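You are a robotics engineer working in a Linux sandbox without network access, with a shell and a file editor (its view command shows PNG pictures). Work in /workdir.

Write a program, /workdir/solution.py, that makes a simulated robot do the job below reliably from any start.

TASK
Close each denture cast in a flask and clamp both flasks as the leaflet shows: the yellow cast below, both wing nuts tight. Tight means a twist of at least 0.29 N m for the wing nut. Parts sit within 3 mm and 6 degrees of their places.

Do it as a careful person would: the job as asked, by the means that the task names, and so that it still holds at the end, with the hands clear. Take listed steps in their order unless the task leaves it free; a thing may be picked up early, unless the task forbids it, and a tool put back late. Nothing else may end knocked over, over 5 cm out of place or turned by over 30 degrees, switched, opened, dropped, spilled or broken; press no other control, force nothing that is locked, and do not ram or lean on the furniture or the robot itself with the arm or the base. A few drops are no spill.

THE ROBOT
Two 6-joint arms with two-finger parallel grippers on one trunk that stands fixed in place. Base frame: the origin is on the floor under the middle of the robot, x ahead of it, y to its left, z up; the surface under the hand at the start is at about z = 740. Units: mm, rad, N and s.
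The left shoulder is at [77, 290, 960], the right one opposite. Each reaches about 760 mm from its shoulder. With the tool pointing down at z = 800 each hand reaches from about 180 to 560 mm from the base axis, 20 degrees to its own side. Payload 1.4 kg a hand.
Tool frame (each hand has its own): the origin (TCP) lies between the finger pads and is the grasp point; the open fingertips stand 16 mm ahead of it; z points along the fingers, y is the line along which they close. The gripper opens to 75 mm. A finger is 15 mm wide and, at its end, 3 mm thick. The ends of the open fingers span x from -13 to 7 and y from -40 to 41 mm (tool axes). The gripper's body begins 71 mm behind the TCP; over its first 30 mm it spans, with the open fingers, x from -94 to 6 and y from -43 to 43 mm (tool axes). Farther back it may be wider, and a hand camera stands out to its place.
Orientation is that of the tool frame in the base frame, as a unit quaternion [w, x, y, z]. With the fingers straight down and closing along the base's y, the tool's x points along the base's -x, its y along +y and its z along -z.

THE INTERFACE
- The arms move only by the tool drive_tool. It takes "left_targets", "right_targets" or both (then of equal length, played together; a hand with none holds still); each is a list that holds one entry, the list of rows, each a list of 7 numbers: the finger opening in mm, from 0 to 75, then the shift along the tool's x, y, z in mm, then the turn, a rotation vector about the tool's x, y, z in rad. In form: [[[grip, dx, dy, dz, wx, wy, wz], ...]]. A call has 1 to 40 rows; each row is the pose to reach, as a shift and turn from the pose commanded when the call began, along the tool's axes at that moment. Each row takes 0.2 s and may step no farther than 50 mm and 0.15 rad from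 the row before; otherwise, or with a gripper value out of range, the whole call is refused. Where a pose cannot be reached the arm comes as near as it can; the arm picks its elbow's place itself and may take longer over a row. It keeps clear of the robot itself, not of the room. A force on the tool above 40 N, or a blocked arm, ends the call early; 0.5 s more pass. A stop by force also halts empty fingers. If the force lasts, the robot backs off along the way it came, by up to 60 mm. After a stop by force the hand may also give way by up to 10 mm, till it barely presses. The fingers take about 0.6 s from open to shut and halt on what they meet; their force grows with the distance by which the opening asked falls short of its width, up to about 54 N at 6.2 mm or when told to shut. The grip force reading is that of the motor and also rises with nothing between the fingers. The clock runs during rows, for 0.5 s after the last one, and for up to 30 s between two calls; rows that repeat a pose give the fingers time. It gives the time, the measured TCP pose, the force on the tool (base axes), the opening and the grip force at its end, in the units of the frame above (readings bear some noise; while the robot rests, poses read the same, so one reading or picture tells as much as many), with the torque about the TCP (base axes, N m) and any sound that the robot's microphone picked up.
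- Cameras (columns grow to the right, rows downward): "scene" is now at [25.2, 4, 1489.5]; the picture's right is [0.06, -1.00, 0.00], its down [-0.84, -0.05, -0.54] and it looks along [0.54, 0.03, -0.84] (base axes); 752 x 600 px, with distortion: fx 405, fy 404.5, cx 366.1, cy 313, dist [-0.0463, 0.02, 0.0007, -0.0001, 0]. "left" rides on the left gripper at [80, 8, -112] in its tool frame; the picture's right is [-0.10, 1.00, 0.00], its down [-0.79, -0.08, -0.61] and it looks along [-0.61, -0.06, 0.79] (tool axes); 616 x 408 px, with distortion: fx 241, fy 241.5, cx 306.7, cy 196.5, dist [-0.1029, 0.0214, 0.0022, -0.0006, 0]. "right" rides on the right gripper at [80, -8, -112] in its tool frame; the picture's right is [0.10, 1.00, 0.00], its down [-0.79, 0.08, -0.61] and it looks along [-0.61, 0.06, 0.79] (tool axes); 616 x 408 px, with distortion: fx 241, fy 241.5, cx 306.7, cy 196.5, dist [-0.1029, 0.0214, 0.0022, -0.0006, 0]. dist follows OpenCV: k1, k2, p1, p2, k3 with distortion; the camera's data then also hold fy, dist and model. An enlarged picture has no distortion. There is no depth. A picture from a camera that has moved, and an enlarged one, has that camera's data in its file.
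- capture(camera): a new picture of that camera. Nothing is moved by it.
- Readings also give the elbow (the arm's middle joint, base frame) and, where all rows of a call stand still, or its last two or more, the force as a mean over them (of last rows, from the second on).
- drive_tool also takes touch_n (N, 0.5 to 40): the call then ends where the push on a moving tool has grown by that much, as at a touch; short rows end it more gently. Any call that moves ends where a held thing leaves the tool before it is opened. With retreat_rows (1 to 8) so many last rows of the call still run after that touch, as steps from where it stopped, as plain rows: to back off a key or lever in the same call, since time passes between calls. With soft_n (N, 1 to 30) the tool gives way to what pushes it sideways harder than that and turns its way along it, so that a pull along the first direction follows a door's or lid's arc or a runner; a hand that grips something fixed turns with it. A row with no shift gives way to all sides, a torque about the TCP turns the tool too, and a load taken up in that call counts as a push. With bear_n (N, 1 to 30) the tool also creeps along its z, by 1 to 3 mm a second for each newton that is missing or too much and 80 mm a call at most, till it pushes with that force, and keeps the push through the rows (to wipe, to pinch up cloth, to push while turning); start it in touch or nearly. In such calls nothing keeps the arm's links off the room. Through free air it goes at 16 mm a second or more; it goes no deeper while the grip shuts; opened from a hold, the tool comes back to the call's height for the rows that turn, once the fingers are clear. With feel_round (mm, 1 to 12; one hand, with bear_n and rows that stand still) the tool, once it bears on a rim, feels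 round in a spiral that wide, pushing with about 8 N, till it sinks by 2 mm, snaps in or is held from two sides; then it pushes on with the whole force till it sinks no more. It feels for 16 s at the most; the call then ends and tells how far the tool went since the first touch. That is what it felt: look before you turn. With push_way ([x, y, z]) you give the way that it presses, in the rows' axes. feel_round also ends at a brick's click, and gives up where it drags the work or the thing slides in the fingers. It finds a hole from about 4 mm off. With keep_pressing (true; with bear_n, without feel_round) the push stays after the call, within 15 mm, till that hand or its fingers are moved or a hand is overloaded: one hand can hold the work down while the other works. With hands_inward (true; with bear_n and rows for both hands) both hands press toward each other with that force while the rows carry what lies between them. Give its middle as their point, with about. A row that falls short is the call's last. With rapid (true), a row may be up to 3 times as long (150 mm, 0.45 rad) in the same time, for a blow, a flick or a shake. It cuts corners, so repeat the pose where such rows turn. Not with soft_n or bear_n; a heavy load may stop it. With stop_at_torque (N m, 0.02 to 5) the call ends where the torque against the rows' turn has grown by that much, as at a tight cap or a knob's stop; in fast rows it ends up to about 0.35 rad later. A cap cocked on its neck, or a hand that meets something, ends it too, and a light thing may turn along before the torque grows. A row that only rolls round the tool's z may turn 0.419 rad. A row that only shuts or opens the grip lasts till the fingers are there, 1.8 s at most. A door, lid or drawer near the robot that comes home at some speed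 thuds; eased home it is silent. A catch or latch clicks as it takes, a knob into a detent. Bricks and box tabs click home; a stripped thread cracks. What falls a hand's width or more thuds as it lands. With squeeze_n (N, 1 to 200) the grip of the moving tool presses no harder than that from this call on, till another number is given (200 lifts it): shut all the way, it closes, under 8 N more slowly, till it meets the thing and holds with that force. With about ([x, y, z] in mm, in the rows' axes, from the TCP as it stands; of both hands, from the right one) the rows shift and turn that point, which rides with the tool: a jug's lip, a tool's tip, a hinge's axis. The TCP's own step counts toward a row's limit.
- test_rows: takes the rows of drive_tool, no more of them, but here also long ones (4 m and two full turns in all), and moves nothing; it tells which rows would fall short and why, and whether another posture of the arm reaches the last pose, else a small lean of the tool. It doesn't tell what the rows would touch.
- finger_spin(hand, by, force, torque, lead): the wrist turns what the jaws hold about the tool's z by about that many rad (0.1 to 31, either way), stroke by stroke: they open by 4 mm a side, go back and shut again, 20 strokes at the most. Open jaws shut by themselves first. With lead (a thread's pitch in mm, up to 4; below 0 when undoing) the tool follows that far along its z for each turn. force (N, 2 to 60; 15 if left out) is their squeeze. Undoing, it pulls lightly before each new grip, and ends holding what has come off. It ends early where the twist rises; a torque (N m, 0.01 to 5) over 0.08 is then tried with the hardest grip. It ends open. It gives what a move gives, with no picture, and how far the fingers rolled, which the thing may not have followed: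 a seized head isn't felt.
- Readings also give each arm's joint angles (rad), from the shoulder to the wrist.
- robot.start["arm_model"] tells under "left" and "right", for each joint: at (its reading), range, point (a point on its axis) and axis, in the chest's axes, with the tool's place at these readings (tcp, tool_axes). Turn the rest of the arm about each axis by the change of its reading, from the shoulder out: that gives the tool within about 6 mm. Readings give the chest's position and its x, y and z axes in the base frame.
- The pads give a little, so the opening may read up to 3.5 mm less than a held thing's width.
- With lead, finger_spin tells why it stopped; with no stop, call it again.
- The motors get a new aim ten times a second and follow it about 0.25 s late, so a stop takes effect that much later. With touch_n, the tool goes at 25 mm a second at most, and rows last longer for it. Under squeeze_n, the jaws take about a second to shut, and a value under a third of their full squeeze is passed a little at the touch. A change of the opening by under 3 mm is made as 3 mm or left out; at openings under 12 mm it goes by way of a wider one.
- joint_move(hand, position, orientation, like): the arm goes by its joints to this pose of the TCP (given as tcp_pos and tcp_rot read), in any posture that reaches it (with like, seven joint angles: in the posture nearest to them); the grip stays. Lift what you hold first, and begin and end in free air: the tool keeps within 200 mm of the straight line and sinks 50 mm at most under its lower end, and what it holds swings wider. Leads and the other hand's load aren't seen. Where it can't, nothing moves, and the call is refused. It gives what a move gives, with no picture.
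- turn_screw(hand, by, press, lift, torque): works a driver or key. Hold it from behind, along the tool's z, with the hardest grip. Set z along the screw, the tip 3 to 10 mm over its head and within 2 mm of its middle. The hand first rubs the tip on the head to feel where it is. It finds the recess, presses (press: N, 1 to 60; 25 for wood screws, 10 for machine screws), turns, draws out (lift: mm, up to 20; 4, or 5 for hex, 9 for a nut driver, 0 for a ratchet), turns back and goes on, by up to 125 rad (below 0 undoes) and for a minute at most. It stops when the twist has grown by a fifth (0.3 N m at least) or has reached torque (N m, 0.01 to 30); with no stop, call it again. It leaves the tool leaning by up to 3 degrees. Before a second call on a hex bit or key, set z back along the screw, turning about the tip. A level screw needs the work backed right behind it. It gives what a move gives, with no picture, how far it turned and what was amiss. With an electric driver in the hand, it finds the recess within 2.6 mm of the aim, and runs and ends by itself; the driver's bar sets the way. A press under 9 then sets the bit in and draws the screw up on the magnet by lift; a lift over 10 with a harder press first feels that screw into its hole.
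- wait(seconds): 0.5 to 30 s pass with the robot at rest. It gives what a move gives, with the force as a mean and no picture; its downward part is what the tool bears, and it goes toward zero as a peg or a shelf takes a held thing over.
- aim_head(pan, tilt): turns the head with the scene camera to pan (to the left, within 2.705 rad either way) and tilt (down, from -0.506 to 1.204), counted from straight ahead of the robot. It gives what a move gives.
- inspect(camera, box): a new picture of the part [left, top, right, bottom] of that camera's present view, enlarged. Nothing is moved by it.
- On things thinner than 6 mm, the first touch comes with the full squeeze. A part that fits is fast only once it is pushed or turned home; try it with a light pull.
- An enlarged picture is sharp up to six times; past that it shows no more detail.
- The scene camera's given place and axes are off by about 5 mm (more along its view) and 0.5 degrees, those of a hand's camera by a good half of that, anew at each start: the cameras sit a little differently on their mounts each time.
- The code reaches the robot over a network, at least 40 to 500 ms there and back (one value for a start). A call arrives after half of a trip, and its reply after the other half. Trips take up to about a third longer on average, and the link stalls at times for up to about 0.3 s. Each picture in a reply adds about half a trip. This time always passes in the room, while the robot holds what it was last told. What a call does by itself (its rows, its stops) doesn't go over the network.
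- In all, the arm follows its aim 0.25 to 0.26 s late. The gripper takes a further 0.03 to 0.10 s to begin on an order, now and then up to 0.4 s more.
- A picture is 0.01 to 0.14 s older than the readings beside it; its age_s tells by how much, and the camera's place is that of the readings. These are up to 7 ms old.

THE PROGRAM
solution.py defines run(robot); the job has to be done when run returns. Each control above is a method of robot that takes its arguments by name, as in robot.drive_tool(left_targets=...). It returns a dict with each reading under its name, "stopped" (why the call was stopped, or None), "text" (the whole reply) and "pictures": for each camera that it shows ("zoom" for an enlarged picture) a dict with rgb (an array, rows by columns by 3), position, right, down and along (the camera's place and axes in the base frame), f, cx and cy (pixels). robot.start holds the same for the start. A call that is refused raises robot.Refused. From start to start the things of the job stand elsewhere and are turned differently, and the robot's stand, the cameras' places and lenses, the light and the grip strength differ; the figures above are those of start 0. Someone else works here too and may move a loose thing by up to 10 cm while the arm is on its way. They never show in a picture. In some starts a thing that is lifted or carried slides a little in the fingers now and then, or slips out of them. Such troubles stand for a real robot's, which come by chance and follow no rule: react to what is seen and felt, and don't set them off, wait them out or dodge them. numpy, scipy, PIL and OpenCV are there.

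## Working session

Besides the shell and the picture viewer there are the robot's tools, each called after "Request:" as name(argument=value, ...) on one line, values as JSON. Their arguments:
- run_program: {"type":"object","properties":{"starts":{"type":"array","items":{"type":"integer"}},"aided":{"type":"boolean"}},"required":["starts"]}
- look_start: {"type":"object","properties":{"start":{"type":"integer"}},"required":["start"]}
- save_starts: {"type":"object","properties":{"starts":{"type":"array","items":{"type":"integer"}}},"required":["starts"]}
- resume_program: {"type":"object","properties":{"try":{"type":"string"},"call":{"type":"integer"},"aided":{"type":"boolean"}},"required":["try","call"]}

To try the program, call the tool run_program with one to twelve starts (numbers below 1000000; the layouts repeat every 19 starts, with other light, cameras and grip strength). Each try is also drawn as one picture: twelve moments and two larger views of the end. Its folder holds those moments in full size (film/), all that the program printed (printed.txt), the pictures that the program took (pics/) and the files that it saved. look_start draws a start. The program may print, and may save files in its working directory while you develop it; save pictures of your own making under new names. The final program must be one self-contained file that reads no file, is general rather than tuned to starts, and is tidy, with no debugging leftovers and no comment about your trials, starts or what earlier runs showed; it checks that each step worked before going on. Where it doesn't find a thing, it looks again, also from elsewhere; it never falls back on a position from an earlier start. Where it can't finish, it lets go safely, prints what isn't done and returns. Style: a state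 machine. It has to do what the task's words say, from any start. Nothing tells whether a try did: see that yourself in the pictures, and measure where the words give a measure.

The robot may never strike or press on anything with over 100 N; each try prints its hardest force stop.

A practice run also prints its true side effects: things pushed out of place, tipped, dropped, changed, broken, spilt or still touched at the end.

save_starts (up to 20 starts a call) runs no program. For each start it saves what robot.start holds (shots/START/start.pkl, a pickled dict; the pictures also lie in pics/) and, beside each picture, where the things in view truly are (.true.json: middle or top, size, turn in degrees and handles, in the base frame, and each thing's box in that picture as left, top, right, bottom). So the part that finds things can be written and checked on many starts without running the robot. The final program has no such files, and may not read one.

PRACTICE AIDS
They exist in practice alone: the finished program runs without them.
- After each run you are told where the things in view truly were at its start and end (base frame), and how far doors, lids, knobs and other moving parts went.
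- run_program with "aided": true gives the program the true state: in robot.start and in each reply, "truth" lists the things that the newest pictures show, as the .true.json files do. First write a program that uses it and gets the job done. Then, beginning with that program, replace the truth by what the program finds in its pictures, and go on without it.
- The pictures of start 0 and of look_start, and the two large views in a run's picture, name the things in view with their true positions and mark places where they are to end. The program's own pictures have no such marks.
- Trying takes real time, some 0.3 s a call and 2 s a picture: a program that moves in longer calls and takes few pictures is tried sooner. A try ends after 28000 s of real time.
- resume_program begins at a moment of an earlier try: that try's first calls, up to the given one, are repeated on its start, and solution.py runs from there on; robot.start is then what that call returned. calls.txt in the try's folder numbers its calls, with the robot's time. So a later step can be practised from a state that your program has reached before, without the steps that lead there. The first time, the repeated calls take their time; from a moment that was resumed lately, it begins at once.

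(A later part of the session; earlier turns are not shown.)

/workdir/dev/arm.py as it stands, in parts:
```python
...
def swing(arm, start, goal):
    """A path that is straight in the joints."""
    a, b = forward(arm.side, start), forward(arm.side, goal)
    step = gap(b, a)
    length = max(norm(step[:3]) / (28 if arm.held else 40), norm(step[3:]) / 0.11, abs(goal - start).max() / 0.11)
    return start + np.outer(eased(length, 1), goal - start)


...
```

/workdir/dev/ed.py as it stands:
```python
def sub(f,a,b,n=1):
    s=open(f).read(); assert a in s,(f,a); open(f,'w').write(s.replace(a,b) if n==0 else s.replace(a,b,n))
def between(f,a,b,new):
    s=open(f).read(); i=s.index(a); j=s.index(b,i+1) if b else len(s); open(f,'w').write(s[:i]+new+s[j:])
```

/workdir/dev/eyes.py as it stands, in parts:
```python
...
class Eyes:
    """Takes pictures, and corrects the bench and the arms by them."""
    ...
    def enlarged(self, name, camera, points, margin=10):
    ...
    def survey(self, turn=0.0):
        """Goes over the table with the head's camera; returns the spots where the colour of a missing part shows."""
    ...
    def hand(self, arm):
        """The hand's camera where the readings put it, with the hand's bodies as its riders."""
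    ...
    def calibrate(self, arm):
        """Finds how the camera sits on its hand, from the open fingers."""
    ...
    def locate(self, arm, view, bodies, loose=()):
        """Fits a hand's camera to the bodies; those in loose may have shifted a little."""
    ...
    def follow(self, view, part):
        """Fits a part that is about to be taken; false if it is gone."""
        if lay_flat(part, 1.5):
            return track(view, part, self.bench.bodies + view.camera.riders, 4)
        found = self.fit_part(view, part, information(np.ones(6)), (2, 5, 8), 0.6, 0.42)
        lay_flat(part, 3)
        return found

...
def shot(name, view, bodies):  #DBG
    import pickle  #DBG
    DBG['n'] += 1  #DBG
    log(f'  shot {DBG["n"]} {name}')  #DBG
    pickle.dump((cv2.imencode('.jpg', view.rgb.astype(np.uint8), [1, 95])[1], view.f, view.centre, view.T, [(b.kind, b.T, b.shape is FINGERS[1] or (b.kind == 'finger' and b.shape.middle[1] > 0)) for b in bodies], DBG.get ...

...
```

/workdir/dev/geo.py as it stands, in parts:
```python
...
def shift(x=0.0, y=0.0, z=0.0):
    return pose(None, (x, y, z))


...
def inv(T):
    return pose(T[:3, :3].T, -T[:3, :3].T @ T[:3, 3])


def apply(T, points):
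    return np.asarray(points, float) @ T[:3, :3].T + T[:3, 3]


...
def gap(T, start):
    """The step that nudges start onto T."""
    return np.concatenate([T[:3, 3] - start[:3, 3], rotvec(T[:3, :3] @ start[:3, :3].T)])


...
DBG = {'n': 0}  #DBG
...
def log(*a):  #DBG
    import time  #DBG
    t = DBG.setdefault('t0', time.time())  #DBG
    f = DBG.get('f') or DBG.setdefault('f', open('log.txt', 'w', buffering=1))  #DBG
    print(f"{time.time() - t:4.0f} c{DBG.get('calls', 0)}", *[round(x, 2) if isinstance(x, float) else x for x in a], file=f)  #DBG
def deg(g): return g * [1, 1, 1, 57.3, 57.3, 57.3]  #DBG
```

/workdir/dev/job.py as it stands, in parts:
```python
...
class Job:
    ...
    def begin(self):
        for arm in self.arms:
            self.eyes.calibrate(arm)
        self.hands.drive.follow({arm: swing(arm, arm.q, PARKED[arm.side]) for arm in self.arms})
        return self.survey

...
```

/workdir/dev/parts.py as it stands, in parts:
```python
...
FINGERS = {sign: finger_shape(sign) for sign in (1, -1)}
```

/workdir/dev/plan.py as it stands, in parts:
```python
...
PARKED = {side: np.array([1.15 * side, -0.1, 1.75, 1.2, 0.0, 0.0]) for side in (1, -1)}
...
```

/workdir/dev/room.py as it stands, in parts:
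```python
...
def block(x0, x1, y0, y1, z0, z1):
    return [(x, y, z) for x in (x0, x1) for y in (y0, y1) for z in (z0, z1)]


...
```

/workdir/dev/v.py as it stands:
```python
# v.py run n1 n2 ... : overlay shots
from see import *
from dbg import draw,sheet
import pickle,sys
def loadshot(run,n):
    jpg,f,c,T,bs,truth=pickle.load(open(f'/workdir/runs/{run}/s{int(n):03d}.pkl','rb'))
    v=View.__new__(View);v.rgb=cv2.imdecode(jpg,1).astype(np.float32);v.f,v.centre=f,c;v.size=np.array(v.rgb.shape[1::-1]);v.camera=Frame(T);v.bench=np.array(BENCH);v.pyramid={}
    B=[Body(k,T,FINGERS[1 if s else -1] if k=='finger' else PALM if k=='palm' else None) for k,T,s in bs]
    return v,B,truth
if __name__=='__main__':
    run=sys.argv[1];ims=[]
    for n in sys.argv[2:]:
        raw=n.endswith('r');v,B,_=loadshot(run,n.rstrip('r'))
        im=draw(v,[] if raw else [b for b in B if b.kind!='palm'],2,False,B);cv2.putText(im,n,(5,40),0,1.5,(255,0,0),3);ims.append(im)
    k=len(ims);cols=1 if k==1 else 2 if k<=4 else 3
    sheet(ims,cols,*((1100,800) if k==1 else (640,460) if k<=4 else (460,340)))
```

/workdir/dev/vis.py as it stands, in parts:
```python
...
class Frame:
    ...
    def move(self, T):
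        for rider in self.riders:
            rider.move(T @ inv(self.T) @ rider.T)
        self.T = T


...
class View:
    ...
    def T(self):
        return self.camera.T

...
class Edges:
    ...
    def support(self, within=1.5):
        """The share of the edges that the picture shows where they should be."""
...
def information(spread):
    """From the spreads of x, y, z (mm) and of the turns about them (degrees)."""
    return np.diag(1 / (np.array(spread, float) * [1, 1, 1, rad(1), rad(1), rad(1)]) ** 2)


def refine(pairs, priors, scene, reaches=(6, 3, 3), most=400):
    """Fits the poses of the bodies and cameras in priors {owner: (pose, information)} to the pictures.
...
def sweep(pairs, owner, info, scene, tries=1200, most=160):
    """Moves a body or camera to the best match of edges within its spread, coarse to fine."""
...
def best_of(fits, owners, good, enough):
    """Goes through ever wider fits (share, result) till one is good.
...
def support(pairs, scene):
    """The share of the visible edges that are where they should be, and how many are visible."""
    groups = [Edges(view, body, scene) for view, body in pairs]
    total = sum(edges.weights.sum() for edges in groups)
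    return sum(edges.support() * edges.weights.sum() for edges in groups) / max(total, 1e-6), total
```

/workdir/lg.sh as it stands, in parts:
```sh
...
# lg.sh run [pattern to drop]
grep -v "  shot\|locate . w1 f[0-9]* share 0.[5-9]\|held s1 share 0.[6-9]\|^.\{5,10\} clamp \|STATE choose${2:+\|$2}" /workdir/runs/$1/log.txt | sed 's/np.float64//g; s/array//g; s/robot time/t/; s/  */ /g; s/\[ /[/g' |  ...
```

View /workdir/m1.png

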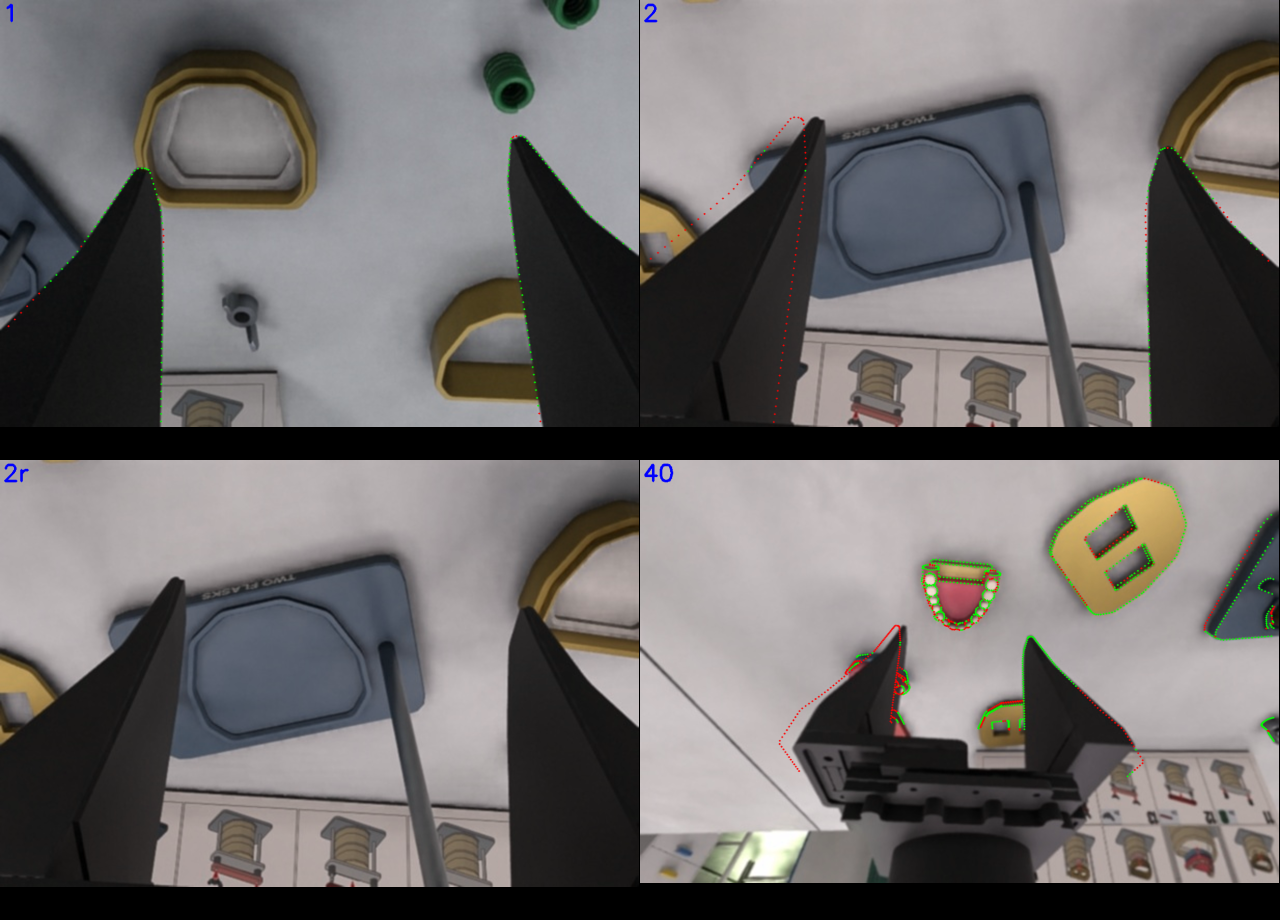

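```bash
cd /workdir/dev; python3 - <<'P'
from ed import *
between('eyes.py',"    def calibrate(","    def locate(",'''    def calibrate(self, arm):
        """Finds how the camera sits on its hand, from the open fingers; false unless both fit well."""
        camera = self.hand(arm)
        fingers, camera.riders = camera.riders[:2], []
        view = self.enlarged(arm.name, camera, apply(arm.tool(), block(-8, 8, -45, 45, -25, 22)), 12)
        pairs, stated = [(view, finger) for finger in fingers], camera.T

        def fit(step):
            camera.move(shift(*step * arm.tool()[:3, 2]) @ stated)
            sweep(pairs, camera, information((3, 3, 3, 0.2, 0.2, 0.2)), fingers, 4000)
            refine(pairs, {camera: (stated, information((2.5, 2.5, 2.5, 0.2, 0.2, 0.2)))}, fingers, (6, 4, 3))
            log('calibrate', step, deg(gap(inv(arm.tool()) @ camera.T, arm.mount)), support(pairs, fingers))  #DBG
            return min(support([pair], fingers)[0] for pair in pairs), True

        found = best_of(map(fit, (0, -6, 6, -12, 12)), [camera], 0.7, 0.45)
        shot('fingers', view, fingers)  #DBG
        arm.mount = inv(arm.tool()) @ camera.T
        return bool(found)

''')
between('job.py',"    def begin(self):","    def survey(",'''    def begin(self):
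        doubtful = [arm for arm in self.arms if not self.eyes.calibrate(arm)]
        self.hands.drive.follow({arm: swing(arm, arm.q, PARKED[arm.side]) for arm in self.arms})
        for arm in doubtful:
            if not self.eyes.calibrate(arm):
                print(f'the {arm.name} camera does not show its fingers well')
        return self.survey

''')
P
cat > t34.py <<'P'
from v import *
from eyes import *
import glob,eyes
eyes.shot=lambda *a:0
eyes.log=lambda *a:print(*a)
for run,n,off in (('039_start60',2,(-.8,-3.3,-.1)),('039_start66',1,(2.3,.5,.8)),('039_start53',2,(3.6,-.6,-5.9)),('039_start53',1,(-.4,.3,5.8))):
    v,B,_=loadshot(run,n)
    tool=B[0].T@shift(y=-37.5 if B[0].shape is FINGERS[1] else 37.5)
    class A: pass
    a=A();a.name='x';a.tool=lambda:tool;a.opening=75;a.held=None;a.mount=shift(*-np.array(off))@inv(tool)@v.T
    e=Eyes.__new__(Eyes)
    def enl(name,camera,*r): v.camera=camera;return v
    e.enlarged=enl
    print(run,e.calibrate(a))
P
python3 t34.py | sed 's/np.float64//g'
```

```text
calibrate 0 [ 3.2 -5.5 -8.0  0.3  0.0 -0.1] ((0.8627814497350166), (136.62862410457808))
039_start60 True
calibrate 0 [-2.1 -2.0  8.1  0.0  0.1  0.0] ((0.8912036661622394), (115.16849570825968))
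039_start66 True
calibrate 0 [ 3.5 -0.6 -6.2  0.0  0.1  0.0] ((0.8188600819112516), (134.10822628628387))
039_start53 True
calibrate 0 [-0.6  0.2  5.7 -0.1  0.1  0.0] ((0.9070062205511144), (116.6339390377012))
039_start53 True
```

```bash
cd /workdir; for s in 53 54 56 57 62 68; do echo == $s; grep -B7 "TROUBLE" runs/039_start$s/log.txt | grep -v "shot\|TEXT\|STOPPED" | sed 's/np.float64//g; s/array//g; s/  */ /g' | cut -c1-150 | grep -v "^--" | tail -n 42; done | head -150
```

```text
== 53
2361 c683 wound 173 twist -0.0 height 8.0
2361 c683 STATE wind robot time 1356.1
2365 c685 f r n14 [-1.7 1.0 1.6 -2.5 4.9 -5.6] mm [-0.3 0.1 -1.0] None [ 0.4 -1.2 -0.5]
2366 c686 locate r w1 f735 share 0.26 seen 319 [-3.0 1.4 1.2 0.1 -0.4 -0.1]
2367 c686 locate r w3 f735 share 0.32 seen 315 [-4.0 2.8 0.1 -0.2 -0.7 0.0]
2367 c686 locate r w9 f735 share 0.29 seen 321 [-3.0 0.4 1.8 0.4 -0.6 0.1]
2367 c686 TROUBLE Trouble('the nut does not show on its post')
== 54
 593 c197 locate l w9 f576 share 0.05 seen 240 [ 2.4 -11.8 1.0 0.2 0.2 0.2]
 594 c198 locate l w1 f241 share 0.30 seen 381 [ 0.1 0.0 0.1 0.0 -0.0 0.0]
 594 c198 locate l w3 f241 share 0.31 seen 381 [-0.0 0.0 0.2 0.1 -0.1 0.0]
 594 c198 locate l w9 f241 share 0.30 seen 385 [-0.6 -0.7 0.8 -0.0 0.0 0.2]
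 611 c198 sought [((0.14), 'ring', ([ 747.9, -359.0, 755.9]), 0), ((0.06), 'ring', ([ 752.3, -368.5, 754.9]), 0), ((0.02), 'ring', ([267.0, 274.9, 755
 611 c198 TROUBLE Trouble('the ring is not where it was')
 915 c313 f r n1 [-1.3 8.8 -1.3 0.0 1.8 4.2] mm [-0.9 0.3 -2.2] None [ 0.2 -1.0 -1.3]
 916 c314 f r n6 [-0.2 0.5 1.4 -1.2 1.2 -2.5] mm [-0.3 0.4 -0.4] None [-0.3 -0.8 0.2]
 916 c314 at grasp [ 0.3 0.5 0.4 -0.1 -0.0 0.1]
 919 c315 gripped blue cast 60.4 of 61 force 20.7
 921 c317 TROUBLE Stopped('stopped in row 6 (right hand): the held thing left the tool; the commanded pose is now the measured one')
== 56
 87 c13 locate l w1 f570 share 0.05 seen 293 [-2.2 -0.3 -0.4 -0.1 -0.0 0.2]
 87 c13 locate l w3 f570 share 0.05 seen 293 [-1.8 1.0 -0.7 -0.1 -0.0 0.1]
 87 c13 locate l w9 f570 share 0.05 seen 286 [-10.0 0.3 -2.3 -0.2 -0.2 0.6]
 88 c14 locate l w1 f241 share 0.48 seen 669 [ 0.9 -0.0 0.4 0.0 0.0 0.0]
 95 c14 sought [((0.72), 'bottom', ([365.5, 1.4, 753.4]), 0), ((0.03), 'bottom', ([168.1, -43.6, 753.4]), 0), ((0.01), 'bottom', ([182.8, -27.3, 772.1
 95 c14 TROUBLE Trouble('the bottom is not where it was')
 351 c83 f r n39 [-3.1 9.9 -5.0 -7.0 -4.9 0.2] mm [ 2.4 -0.6 -0.7] None [ 2.2 0.2 -2.6]
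 351 c83 dragged [-2.5 2.4 0.0 0.0 0.0 0.0] [([ 2.4, -4.9, -0.5]), ([ 2.2, 0.2, -2.6])]
 356 c86 f l n6 [-3.8 10.2 4.0 -7.9 4.8 -4.3] mm [-1.3 0.8 -2.7] None [-1.3 -0.6 -0.7]
 356 c86 f r n6 [ 3.6 -9.6 2.5 -13.8 -6.6 3.4] mm [1.4 1.1 5.0] None [ 0.4 -1.0 1.2]
 356 c86 STATE survey robot time 226.4
 361 c87 ANCHOR REFUSED
 361 c87 TROUBLE Stopped('the arm fell short')
 603 c150 gripped ring 4.4 of 3.9 force 56.6
 607 c151 f l n6 [ 0.8 19.3 6.8 -3.6 -0.2 -2.2] mm [-3.9 2.5 -8.7] ring [-0.2 0.1 -4.4]
 609 c152 held s1 share 0.94 seen 213 [ 1.7 -0.4 -0.0 0.2 0.2 -2.1]
 609 c152 STATE set_down robot time 398.5
 616 c154 TROUBLE Stopped('stopped in row 9 (left hand): the held thing left the tool; the commanded pose is now the measured one')
 752 c197 gripped lid 13.9 of 14 force 57.1
 756 c198 f r n6 [ 1.2 12.9 -4.2 3.6 -0.1 0.4] mm [-1.4 0.9 -4.1] lid [-0.2 0.4 -3.5]
 758 c199 held s1 share 0.85 seen 176 [-0.6 -0.3 0.2 -0.6 -0.2 0.0]
 758 c199 STATE put_on robot time 514.2
 776 c201 TROUBLE Stopped('stopped in row 7 (right hand): the held thing left the tool; the commanded pose is now the measured one')
1013 c290 lowered [-0.8 -0.0 -3.1 -0.2 -0.2 0.1] [-0.2 1.1 -6.5]
1014 c291 locate l w1 f524 share 0.70 seen 158 [-0.0 -0.3 0.0 0.0 -0.0 0.0]
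1014 c291 held s1 share 0.70 seen 145 [-0.0 -0.0 -0.0 0.0 0.0 -0.0]
1014 c291 seen [-0.8 0.3 -3.0 -0.2 -0.2 0.1] ('TRUE', 'flask bottom', [343.0, -13.0, 830.0], 89.0, 0, [817.0, 844.0])
1017 c292 f l n2 [ 0.3 -2.0 14.6 -10.6 1.2 0.2] mm [-0.7 1.2 -2.6] bottom [-1.2 1.7 -7.2]
1017 c292 TROUBLE Trouble('the bottom does not go on')
== 57
 465 c133 f r n1 [-0.7 0.4 -0.4 7.7 0.6 -0.1] mm [-1.6 -0.7 0.3] None [-1.1 -0.2 -0.1]
 466 c134 f r n1 [ 0.2 -0.7 -0.0 3.7 0.1 -0.1] mm [-0.8 -0.1 0.4] None [ 0.0 0.0 -0.5]
 468 c135 f r n6 [-0.5 4.3 -4.0 -0.5 0.1 1.5] mm [ 0.9 0.0 -0.8] None [ 0.4 0.4 -0.4]
 468 c135 at grasp [-0.8 -0.5 0.8 -0.0 -0.0 -0.0]
 470 c136 gripped lid 13.9 of 14 force 53.5
 473 c138 TROUBLE Stopped('stopped in row 6 (right hand): the held thing left the tool; the commanded pose is now the measured one')
== 62
 232 c59 f r n6 [-5.4 22.6 14.0 -2.6 0.1 3.4] mm [ -4.3 -7.2 -15.4] nut [ 0.1 1.2 -1.1]
 233 c60 held s1 share 0.73 seen 91 [ 0.1 -0.3 0.3 -0.2 0.3 -0.7]
 233 c60 STATE set_down robot time 146.8
 299 c63 TROUBLE Stopped('stopped in row 4 (right hand): the arm was blocked; the commanded pose is now the measured one')
== 68
2765 c754 judge s1 share 0.70 seen 93 [-0.5 0.8 -0.2 -0.1 -0.1 8.4]
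2765 c754 nut [346.7 65.7 923.5] 48.62 ('TRUE', 'wing nut', [345.0, 66.0, 935.0], 49.0, 0, [924.0, 947.0])
2766 c755 f l n1 [ 0.1 -0.8 -0.6 -0.6 0.1 -3.1] mm [ 0.2 -0.0 0.4] None [-0.4 -0.4 -0.1]
2769 c756 regrip 18.6 [ 0.2 -0.0 0.4 -0.3 -0.3 0.0]
2787 c758 TROUBLE Stopped('stopped in row 8 (left hand): the torque grew by the amount asked; the commanded pose is now the measured one')
```

```bash
cd /workdir/dev; ls; cat build.sh; wc -l geo.py mdl.py parts.py vis.py arm.py room.py see.py eyes.py plan.py act.py job.py
```

```text
K.pkl
P.json
R.pkl
act.py
arm.py
bak
bak2
bak3
bak4
both.sh
build.sh
cache.pkl
cache.py
ck.py
dbg.py
e1.py
e2.py
e3.py
e4.py
e5.py
e6.py
e7.py
e8.py
ed.py
eyes.py
ffit.py
fit2.py
fitgeo.py
geo.py
job.py
kerr.py
kerr2.py
kin0.py
kin1.py
lay.py
mdl.py
mk.sh
mon.sh
mont.py
o1.txt
o2.txt
par.py
parts.py
parts_old.txt
paths0.pkl
paths10.pkl
plan.py
plot.py
room.py
see.py
show.py
t1.py
t10.py
t11.py
t12.py
t13.py
t14.py
t15.py
t16.py
t17.py
t18.py
t19.py
t2.py
t20.py
t21.py
t22.py
t23.py
t24.py
t25.py
t26.py
t27.py
t28.py
t29.py
t3.py
t30.py
t31.py
t32.py
t33.py
t34.py
t4.py
t5.py
t6.py
t7.py
t8.py
t9.py
v.py
vis.py
x1.py
x2.py
x3.py
x4.py
#!/bin/bash
# build.sh 'config dict' | final
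cd /workdir/dev
cat geo.py mdl.py parts.py vis.py arm.py room.py see.py eyes.py plan.py act.py job.py | grep -v '^from \(geo\|mdl\|parts\|vis\|arm\|room\|see\|eyes\|plan\|act\|job\) import' > /workdir/solution.py
if [ "$1" = final ]; then python3 - <<'P'
import re
s=''.join(l for l in open('/workdir/solution.py') if '#DBG' not in l)
open('/workdir/solution.py','w').write(re.sub(r'\n{4,}','\n\n\n',s).rstrip()+'\n')
P
else [ -n "$2" ] && cat $2 >> /workdir/solution.py; echo "CONFIG = dict($1)  #DBG" >> /workdir/solution.py; fi
python3 -m py_compile /workdir/solution.py
   104 geo.py
   148 mdl.py
   103 parts.py
   321 vis.py
   300 arm.py
   154 room.py
   215 see.py
   235 eyes.py
   366 plan.py
   482 act.py
   248 job.py
  2676 total
```

```bash
cd /workdir/dev; cat geo.py mdl.py parts.py
```

```text
"""Packs two denture flasks and clamps them.  Units: mm, rad, N, s."""
import itertools
import math

import cv2
import numpy as np
from scipy import ndimage
from scipy.sparse.csgraph import dijkstra
from scipy.spatial import ConvexHull, cKDTree
from scipy.spatial.transform import Rotation

# ---------------------------------------------------------------- poses

TABLE = 740.0
UP = np.array([0.0, 0.0, 1.0])
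rad = math.radians
norm = np.linalg.norm


def rot(vector):
    return cv2.Rodrigues(np.asarray(vector, float))[0]


def rotvec(R):
    skew = np.array([R[2, 1] - R[1, 2], R[0, 2] - R[2, 0], R[1, 0] - R[0, 1]]) / 2
    sine, cosine = norm(skew), (np.trace(R) - 1) / 2
    if sine < 1e-6:
        return skew if cosine > 0 else cv2.Rodrigues(np.ascontiguousarray(R))[0].ravel()
    return skew * math.atan2(sine, cosine) / sine


def rot_x(a):
    c, s = math.cos(a), math.sin(a)
    return np.array([[1, 0, 0], [0, c, -s], [0, s, c]])


def rot_y(a):
    c, s = math.cos(a), math.sin(a)
    return np.array([[c, 0, s], [0, 1, 0], [-s, 0, c]])


def rot_z(a):
    c, s = math.cos(a), math.sin(a)
    return np.array([[c, -s, 0], [s, c, 0], [0, 0, 1]])


def pose(R=None, p=(0, 0, 0)):
    T = np.eye(4)
    if R is not None:
        T[:3, :3] = R
    T[:3, 3] = p
    return T


def shift(x=0.0, y=0.0, z=0.0):
    return pose(None, (x, y, z))


def flat(x, y, yaw, z=TABLE):
    return pose(rot_z(yaw), (x, y, z))


def inv(T):
    return pose(T[:3, :3].T, -T[:3, :3].T @ T[:3, 3])


def apply(T, points):
    return np.asarray(points, float) @ T[:3, :3].T + T[:3, 3]


def nudged(T, step):
    """T shifted by step[:3] and turned about its own origin by step[3:], along the outer axes."""
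    return pose(rot(step[3:]) @ T[:3, :3], T[:3, 3] + step[:3])


def gap(T, start):
    """The step that nudges start onto T."""
    return np.concatenate([T[:3, 3] - start[:3, 3], rotvec(T[:3, :3] @ start[:3, :3].T)])


def yaw_of(T):
    return math.atan2(T[1, 0] - T[0, 1], T[0, 0] + T[1, 1])


def tilt_of(T):
    return math.acos(np.clip(T[2, 2], -1, 1))


def wrap(a, period=2 * math.pi):
    return (a + period / 2) % period - period / 2


def unit(v):
    return v / np.maximum(norm(v, axis=-1, keepdims=True), 1e-9)


DBG = {'n': 0}  #DBG
np.set_printoptions(linewidth=200, suppress=True, precision=1, floatmode='fixed')  #DBG
def log(*a):  #DBG
    import time  #DBG
    t = DBG.setdefault('t0', time.time())  #DBG
    f = DBG.get('f') or DBG.setdefault('f', open('log.txt', 'w', buffering=1))  #DBG
    print(f"{time.time() - t:4.0f} c{DBG.get('calls', 0)}", *[round(x, 2) if isinstance(x, float) else x for x in a], file=f)  #DBG
def deg(g): return g * [1, 1, 1, 57.3, 57.3, 57.3]  #DBG
from geo import *
# ---------------------------------------------------------------- shapes

BENCH = (205, 205, 205)
BRASS = (184, 158, 95)
PLASTER = (198, 192, 187)
SLATE = (96, 107, 122)
STEEL = (155, 156, 160)
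MIRROR = (92, 92, 95)
RED = (195, 84, 82)
GREEN = (80, 138, 95)
GUM = (205, 102, 116)
TOOTH = (232, 222, 208)
YELLOW = (205, 180, 112)
BLUE = (122, 150, 180)
BLACK = (55, 53, 56)


class Shape:
    """Flat faces with colours, and the edges between them."""

    def __init__(self):
        self.faces, self.colours, self.edges, self.sides, self.creased = [], [], [], [], []

    def loft(self, loops, colours, smooth=(), mute=(), faceted=False):
        """Skins anticlockwise loops that follow a profile outward, up and inward again.

        Smooth loops show only as outlines, mute ones never; faceted shows the seams as well.
        """
        first, n = len(self.faces), len(loops[0])
        bands = len(loops) - 1
        closed = np.allclose(loops[0], loops[-1])
        for k in range(bands):
            low, high = loops[k], loops[k + 1]
            for i in range(n):
                j = (i + 1) % n
                self.faces.append([low[i], low[j], high[j], high[i]])
                self.colours.append(colours[k] if isinstance(colours, list) else colours)
                self._edge(low[j], high[j], first + k * n + i, first + k * n + j, faceted)
                if (k or closed) and k not in mute:
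                    self._edge(low[i], low[j], first + (k - 1) % bands * n + i, first + k * n + i,
                               k not in smooth)
        return self

    def _edge(self, a, b, face, other, creased):
        self.edges.append([a, b])
        self.sides.append([face, other])
        self.creased.append(creased)

    def finish(self, spacing=3.0):
        self.faces, self.colours = np.array(self.faces, float), np.array(self.colours, float)
        self.edges, sides = np.array(self.edges, float), np.array(self.sides)
        self.normals = unit(np.cross(self.faces[:, 2] - self.faces[:, 0], self.faces[:, 3] - self.faces[:, 1]))
        span = self.edges[:, 1] - self.edges[:, 0]
        length = norm(span, axis=1)
        bend = (self.normals[sides[:, 0]] * self.normals[sides[:, 1]]).sum(1)
        repaint = (self.colours[sides[:, 0]] != self.colours[sides[:, 1]]).any(1)
        count = np.where((length > 0.8) & ((bend < 0.999) | repaint), np.ceil(length / spacing), 0).astype(int)
        self.on_edge = np.repeat(np.arange(len(count)), count)
        self.at = np.concatenate([(np.arange(c) + 0.5) / max(c, 1) for c in count])
        self.points = self.edges[self.on_edge, 0] + self.at[:, None] * span[self.on_edge]
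        self.ways = unit(span)[self.on_edge]
        self.weights = (length / np.maximum(count, 1) / spacing)[self.on_edge]
        self.between = sides[self.on_edge]
        self.crease = np.array(self.creased)[self.on_edge]
        corners = self.faces.reshape(-1, 3)
        self.low, self.high = corners.min(0), corners.max(0)
        self.middle = (self.low + self.high) / 2
        self.radius = norm(corners - self.middle, axis=1).max()
        self.hull = Hull(corners)
        self.cloud = thinned(np.vstack([spread_over(face) for face in self.faces]), 4)
        return self


class Hull:
    """The convex hull of some points."""

    def __init__(self, points):
        points = np.array(points, float)
        hull = ConvexHull(points)
        self.corners = points[hull.vertices]
        normals = np.unique(hull.equations[:, :3].round(2), axis=0)
        self.normals = np.vstack([unit(normals[::1 + len(normals) // 40]), np.eye(3), -np.eye(3)])
        self.offsets = (self.corners @ self.normals.T).max(0)

    def distance(self, points, most=60.0):
        """A lower bound of the distance to the nearest of the points; below 0 if that lies inside."""
        near = points[((points < self.offsets[-6:-3] + most) & (points > -self.offsets[-3:] - most)).all(1)]
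        return float((near @ self.normals.T - self.offsets).max(1).min(initial=most))


def spread_over(face):
    a, b, c, d = face
    u = np.linspace(0, 1, 2 + int(max(norm(b - a), norm(c - d)) / 2.5))[:, None, None]
    v = np.linspace(0, 1, 2 + int(max(norm(d - a), norm(c - b)) / 2.5))[:, None]
    return ((1 - v) * (a + u * (b - a)) + v * (d + u * (c - d))).reshape(-1, 3)


def thinned(points, cell):
    return points[np.unique(np.floor(points / cell) @ (1e6, 1e3, 1), return_index=True)[1]]


def level(xy, z):
    return np.column_stack([xy, np.full(len(xy), float(z))])


def hub(loop):
    return np.tile(loop.mean(0), (len(loop), 1))


def circle(radius, z, x=0.0, y=0.0, n=16):
    a = np.arange(n) * 2 * math.pi / n
    return level(np.column_stack([x + radius * np.cos(a), y + radius * np.sin(a)]), z)


def mirrored(half):
    """A polygon from its right half, listed from front to back."""
    half = np.array(half, float)
    return np.vstack([half, half[::-1][half[::-1, 0] > 0] * [-1, 1]])


def outline(corners, z, grow=0.0, rounding=0.0):
    """A convex polygon grown outward, with its corners rounded, as a loop at height z."""
    corners = np.array(corners, float)
    way = unit(np.roll(corners, -1, 0) - corners)
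    after = np.column_stack([way[:, 1], -way[:, 0]])
    before = np.roll(after, 1, 0)
    mitre = (before + after) / (1 + (before * after).sum(1))[:, None]
    if not rounding:
        return level(corners + grow * mitre, z)
    radius = max(rounding + grow, 0.5)
    centre = corners + (grow - radius) * mitre
    arcs = [centre + radius * way for way in (before, unit(before + after), after)]
    return level(np.stack(arcs, 1).reshape(-1, 2), z)


def rectangle(half_x, half_y):
    return [(half_x, -half_y), (half_x, half_y), (-half_x, half_y), (-half_x, -half_y)]


def solid(shape, loops, colour, **options):
    return shape.loft([hub(loops[0])] + loops + [hub(loops[-1])], colour, **options)


def tube(shape, loops, colour, **options):
    return shape.loft(loops + loops[:1], colour, **options)


from mdl import *
# Each part stands on z = 0.  The flask's flat back faces +y, and the posts stand on the x axis.

FLASK = mirrored([(15.9, -43.7), (35.8, -30.8), (47.7, 0.1), (47.7, 26.5), (38.1, 40.8)])
CAST = mirrored([(0, -30.5), (20.4, -23.1), (33.4, 12.8), (25.9, 27.8)])
POSTS = (-68.0, 68.0)
POST_TOP = 196.0


def flask(z, grow=0.0):
    return outline(FLASK, z, grow, 8.7)


def clamp_shape():
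    shape = solid(Shape(), [outline(rectangle(85.8, 55.5), z, 0, 11.2) for z in (0, 13.4)], SLATE)
    shape.loft([flask(13.4, 6.2), flask(17.4, 6.2), flask(17.4, 3.6), flask(14.1, 0.9), flask(13.4, 0.9)], SLATE)
    for x in POSTS:
        solid(shape, [circle(4.85, 13.4, x), circle(4.85, 192.3, x), circle(4.1, 192.3, x), circle(4.1, 195.6, x)],
              STEEL, mute=(3,))
    return shape.finish()


def bottom_shape():
    loops = [flask(0), flask(21.8), flask(21.8, -4.1), flask(26.7, -5.8), flask(26.7, -7.1), flask(12.5, -7.1)]
    return solid(Shape(), loops, [BRASS] * 6 + [PLASTER]).finish()


def ring_shape():
    return tube(Shape(), [flask(0), flask(31.8), flask(31.8, -3.75), flask(0, -3.75)], BRASS).finish()


def lid_shape():
    window = np.clip(flask(0)[:, :2], (-29, -16), (29, 16))
    shape = tube(Shape(), [flask(0, -4.6), flask(5.2, -3.9), flask(5.2), flask(10.5), level(window, 10.5),
                           level(window, 5.2)], BRASS)
    return solid(shape, [outline(rectangle(7, 16), z) for z in (5.2, 10.5)], BRASS).finish()


def bar_shape(width, height, rounding, colour):
    shape = solid(Shape(), [outline(rectangle(83, width / 2), z, 0, rounding) for z in (0, height)], colour)
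    for x in POSTS:
        shape.loft([circle(r, height + 0.05, x) for r in (6.7, 5.7, 0)], [colour, tuple(0.35 * np.array(colour))])
    return shape.finish()


def spring_shape():
    loops = [circle(r, z) for r, z in ((8.6, 0), (10.1, 2), (10.1, 28), (8.6, 30), (8.1, 30), (6.6, 28), (6.6, 0))]
    colours = [GREEN] * 4 + [(48, 88, 58), (36, 70, 44), GREEN]
    return tube(Shape(), loops, colours, smooth=(0, 1, 2, 3, 4, 6)).finish(1.5)


def nut_shape(top, smooth):
    """Bright steel: its top is light when seen from the side, and dark where it mirrors the hand."""
    shape = solid(Shape(), [circle(9.9, 0), circle(9.9, 12.25), circle(5.25, 12.25), circle(5.25, 0.5)],
                  [STEEL, STEEL, top, (110, 110, 110), (61, 61, 61)], smooth=smooth)
    x, z = np.array([(9.2, 1.3), (17.1, 5.6), (23.7, 17.2), (22.2, 22.7), (15.6, 22.2), (8.9, 11.5)]).T
    for sign in (1, -1):
        solid(shape, [np.column_stack([sign * x, np.full(6, sign * y), z]) for y in (1.95, -1.95)], [STEEL, top, STEEL],
              smooth=(1, 2))
    return shape.finish(1.5)


def arch(t):
    """A point of the row of teeth, with the ways along and across it."""
    along = unit(np.array([25.3 * math.cos(t), 46.9 * math.sin(t), 0]))
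    return np.array([25.3 * math.sin(t), 24.9 - 46.9 * math.cos(t), 0]), along, np.cross(UP, along)


def cast_shape(colour):
    tiers = [outline(CAST, z, grow, 4) for z, grow in ((0, 0), (10.5, 0), (10.5, -2.8), (7.6, -2.8))]
    shape = solid(Shape(), tiers, colour, smooth=(3, 4))
    section = circle(1, 0, n=10)
    gum = [point + np.outer(6.55 * section[:, 0], across) + np.outer(14.5 + 6.75 * section[:, 1], UP)
           for point, _, across in map(arch, np.linspace(-1.58, 1.58, 15))]
    solid(shape, gum, GUM, smooth=range(2, 15))
    palate = np.array([arch(t)[0][:2] for t in np.linspace(-1.38, 1.38, 7)])
    solid(shape, [level(palate, 7.6), level(palate, 18.2)], GUM)
    teeth = [(0.16, 4.5, 2.4), (0.41, 3.5, 2.4), (0.64, 3.9, 3.2), (0.84, 4.1, 4), (1.03, 4.1, 4), (1.22, 4.9, 5), (1.42, 4.9, 5)]
    for t, length, width in teeth:
        z, height = (23, 4.6) if t < 0.7 else (21.3, 3.9)
        for point, along, across in (arch(t), arch(-t)):
            frame = pose(np.column_stack([length * along, width * across, height * UP]), point + z * UP)
            crown = [apply(frame, circle(r, z, n=8)) for r, z in ((0.85, -0.7), (1.04, 0), (0.9, 0.6), (0.5, 1))]
            solid(shape, crown, TOOTH, smooth=range(9))
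    return shape.finish()


def finger_shape(sign):
    """A finger in the tool's frame, its pad on y = 0."""
    sections = [(-62, -90, 4, 24, 16), (-48, -66, 4, 24, 14), (-38, -46.3, 4.1, 18.8, 10.6), (-14.1, -28.8, 7.6, 6.3, 5),
                (13.3, -9.9, 7, 1.7, 2.6), (16, -5, 4.7, 1.8, 1.8)]
    loops = [level(np.array([(back, 0), (front, 0), (front, sign * thick), (back, sign * thin)][::sign]), z)
             for z, back, front, thick, thin in sections]
    return solid(Shape(), loops, BLACK, smooth=range(9)).finish(1.5)


SHAPES = {'clamp': clamp_shape(), 'bottom': bottom_shape(), 'ring': ring_shape(), 'lid': lid_shape(),
          'yellow cast': cast_shape(YELLOW), 'blue cast': cast_shape(BLUE), 'plate': bar_shape(48, 9.7, 10, STEEL),
          'yoke': bar_shape(25.8, 11.6, 8.5, RED), 'spring': spring_shape(), 'nut': nut_shape((92, 92, 95), (1, 2))}
FROM_AFAR = {**SHAPES, 'nut': nut_shape(STEEL, ())}
FINGERS = {sign: finger_shape(sign) for sign in (1, -1)}
```

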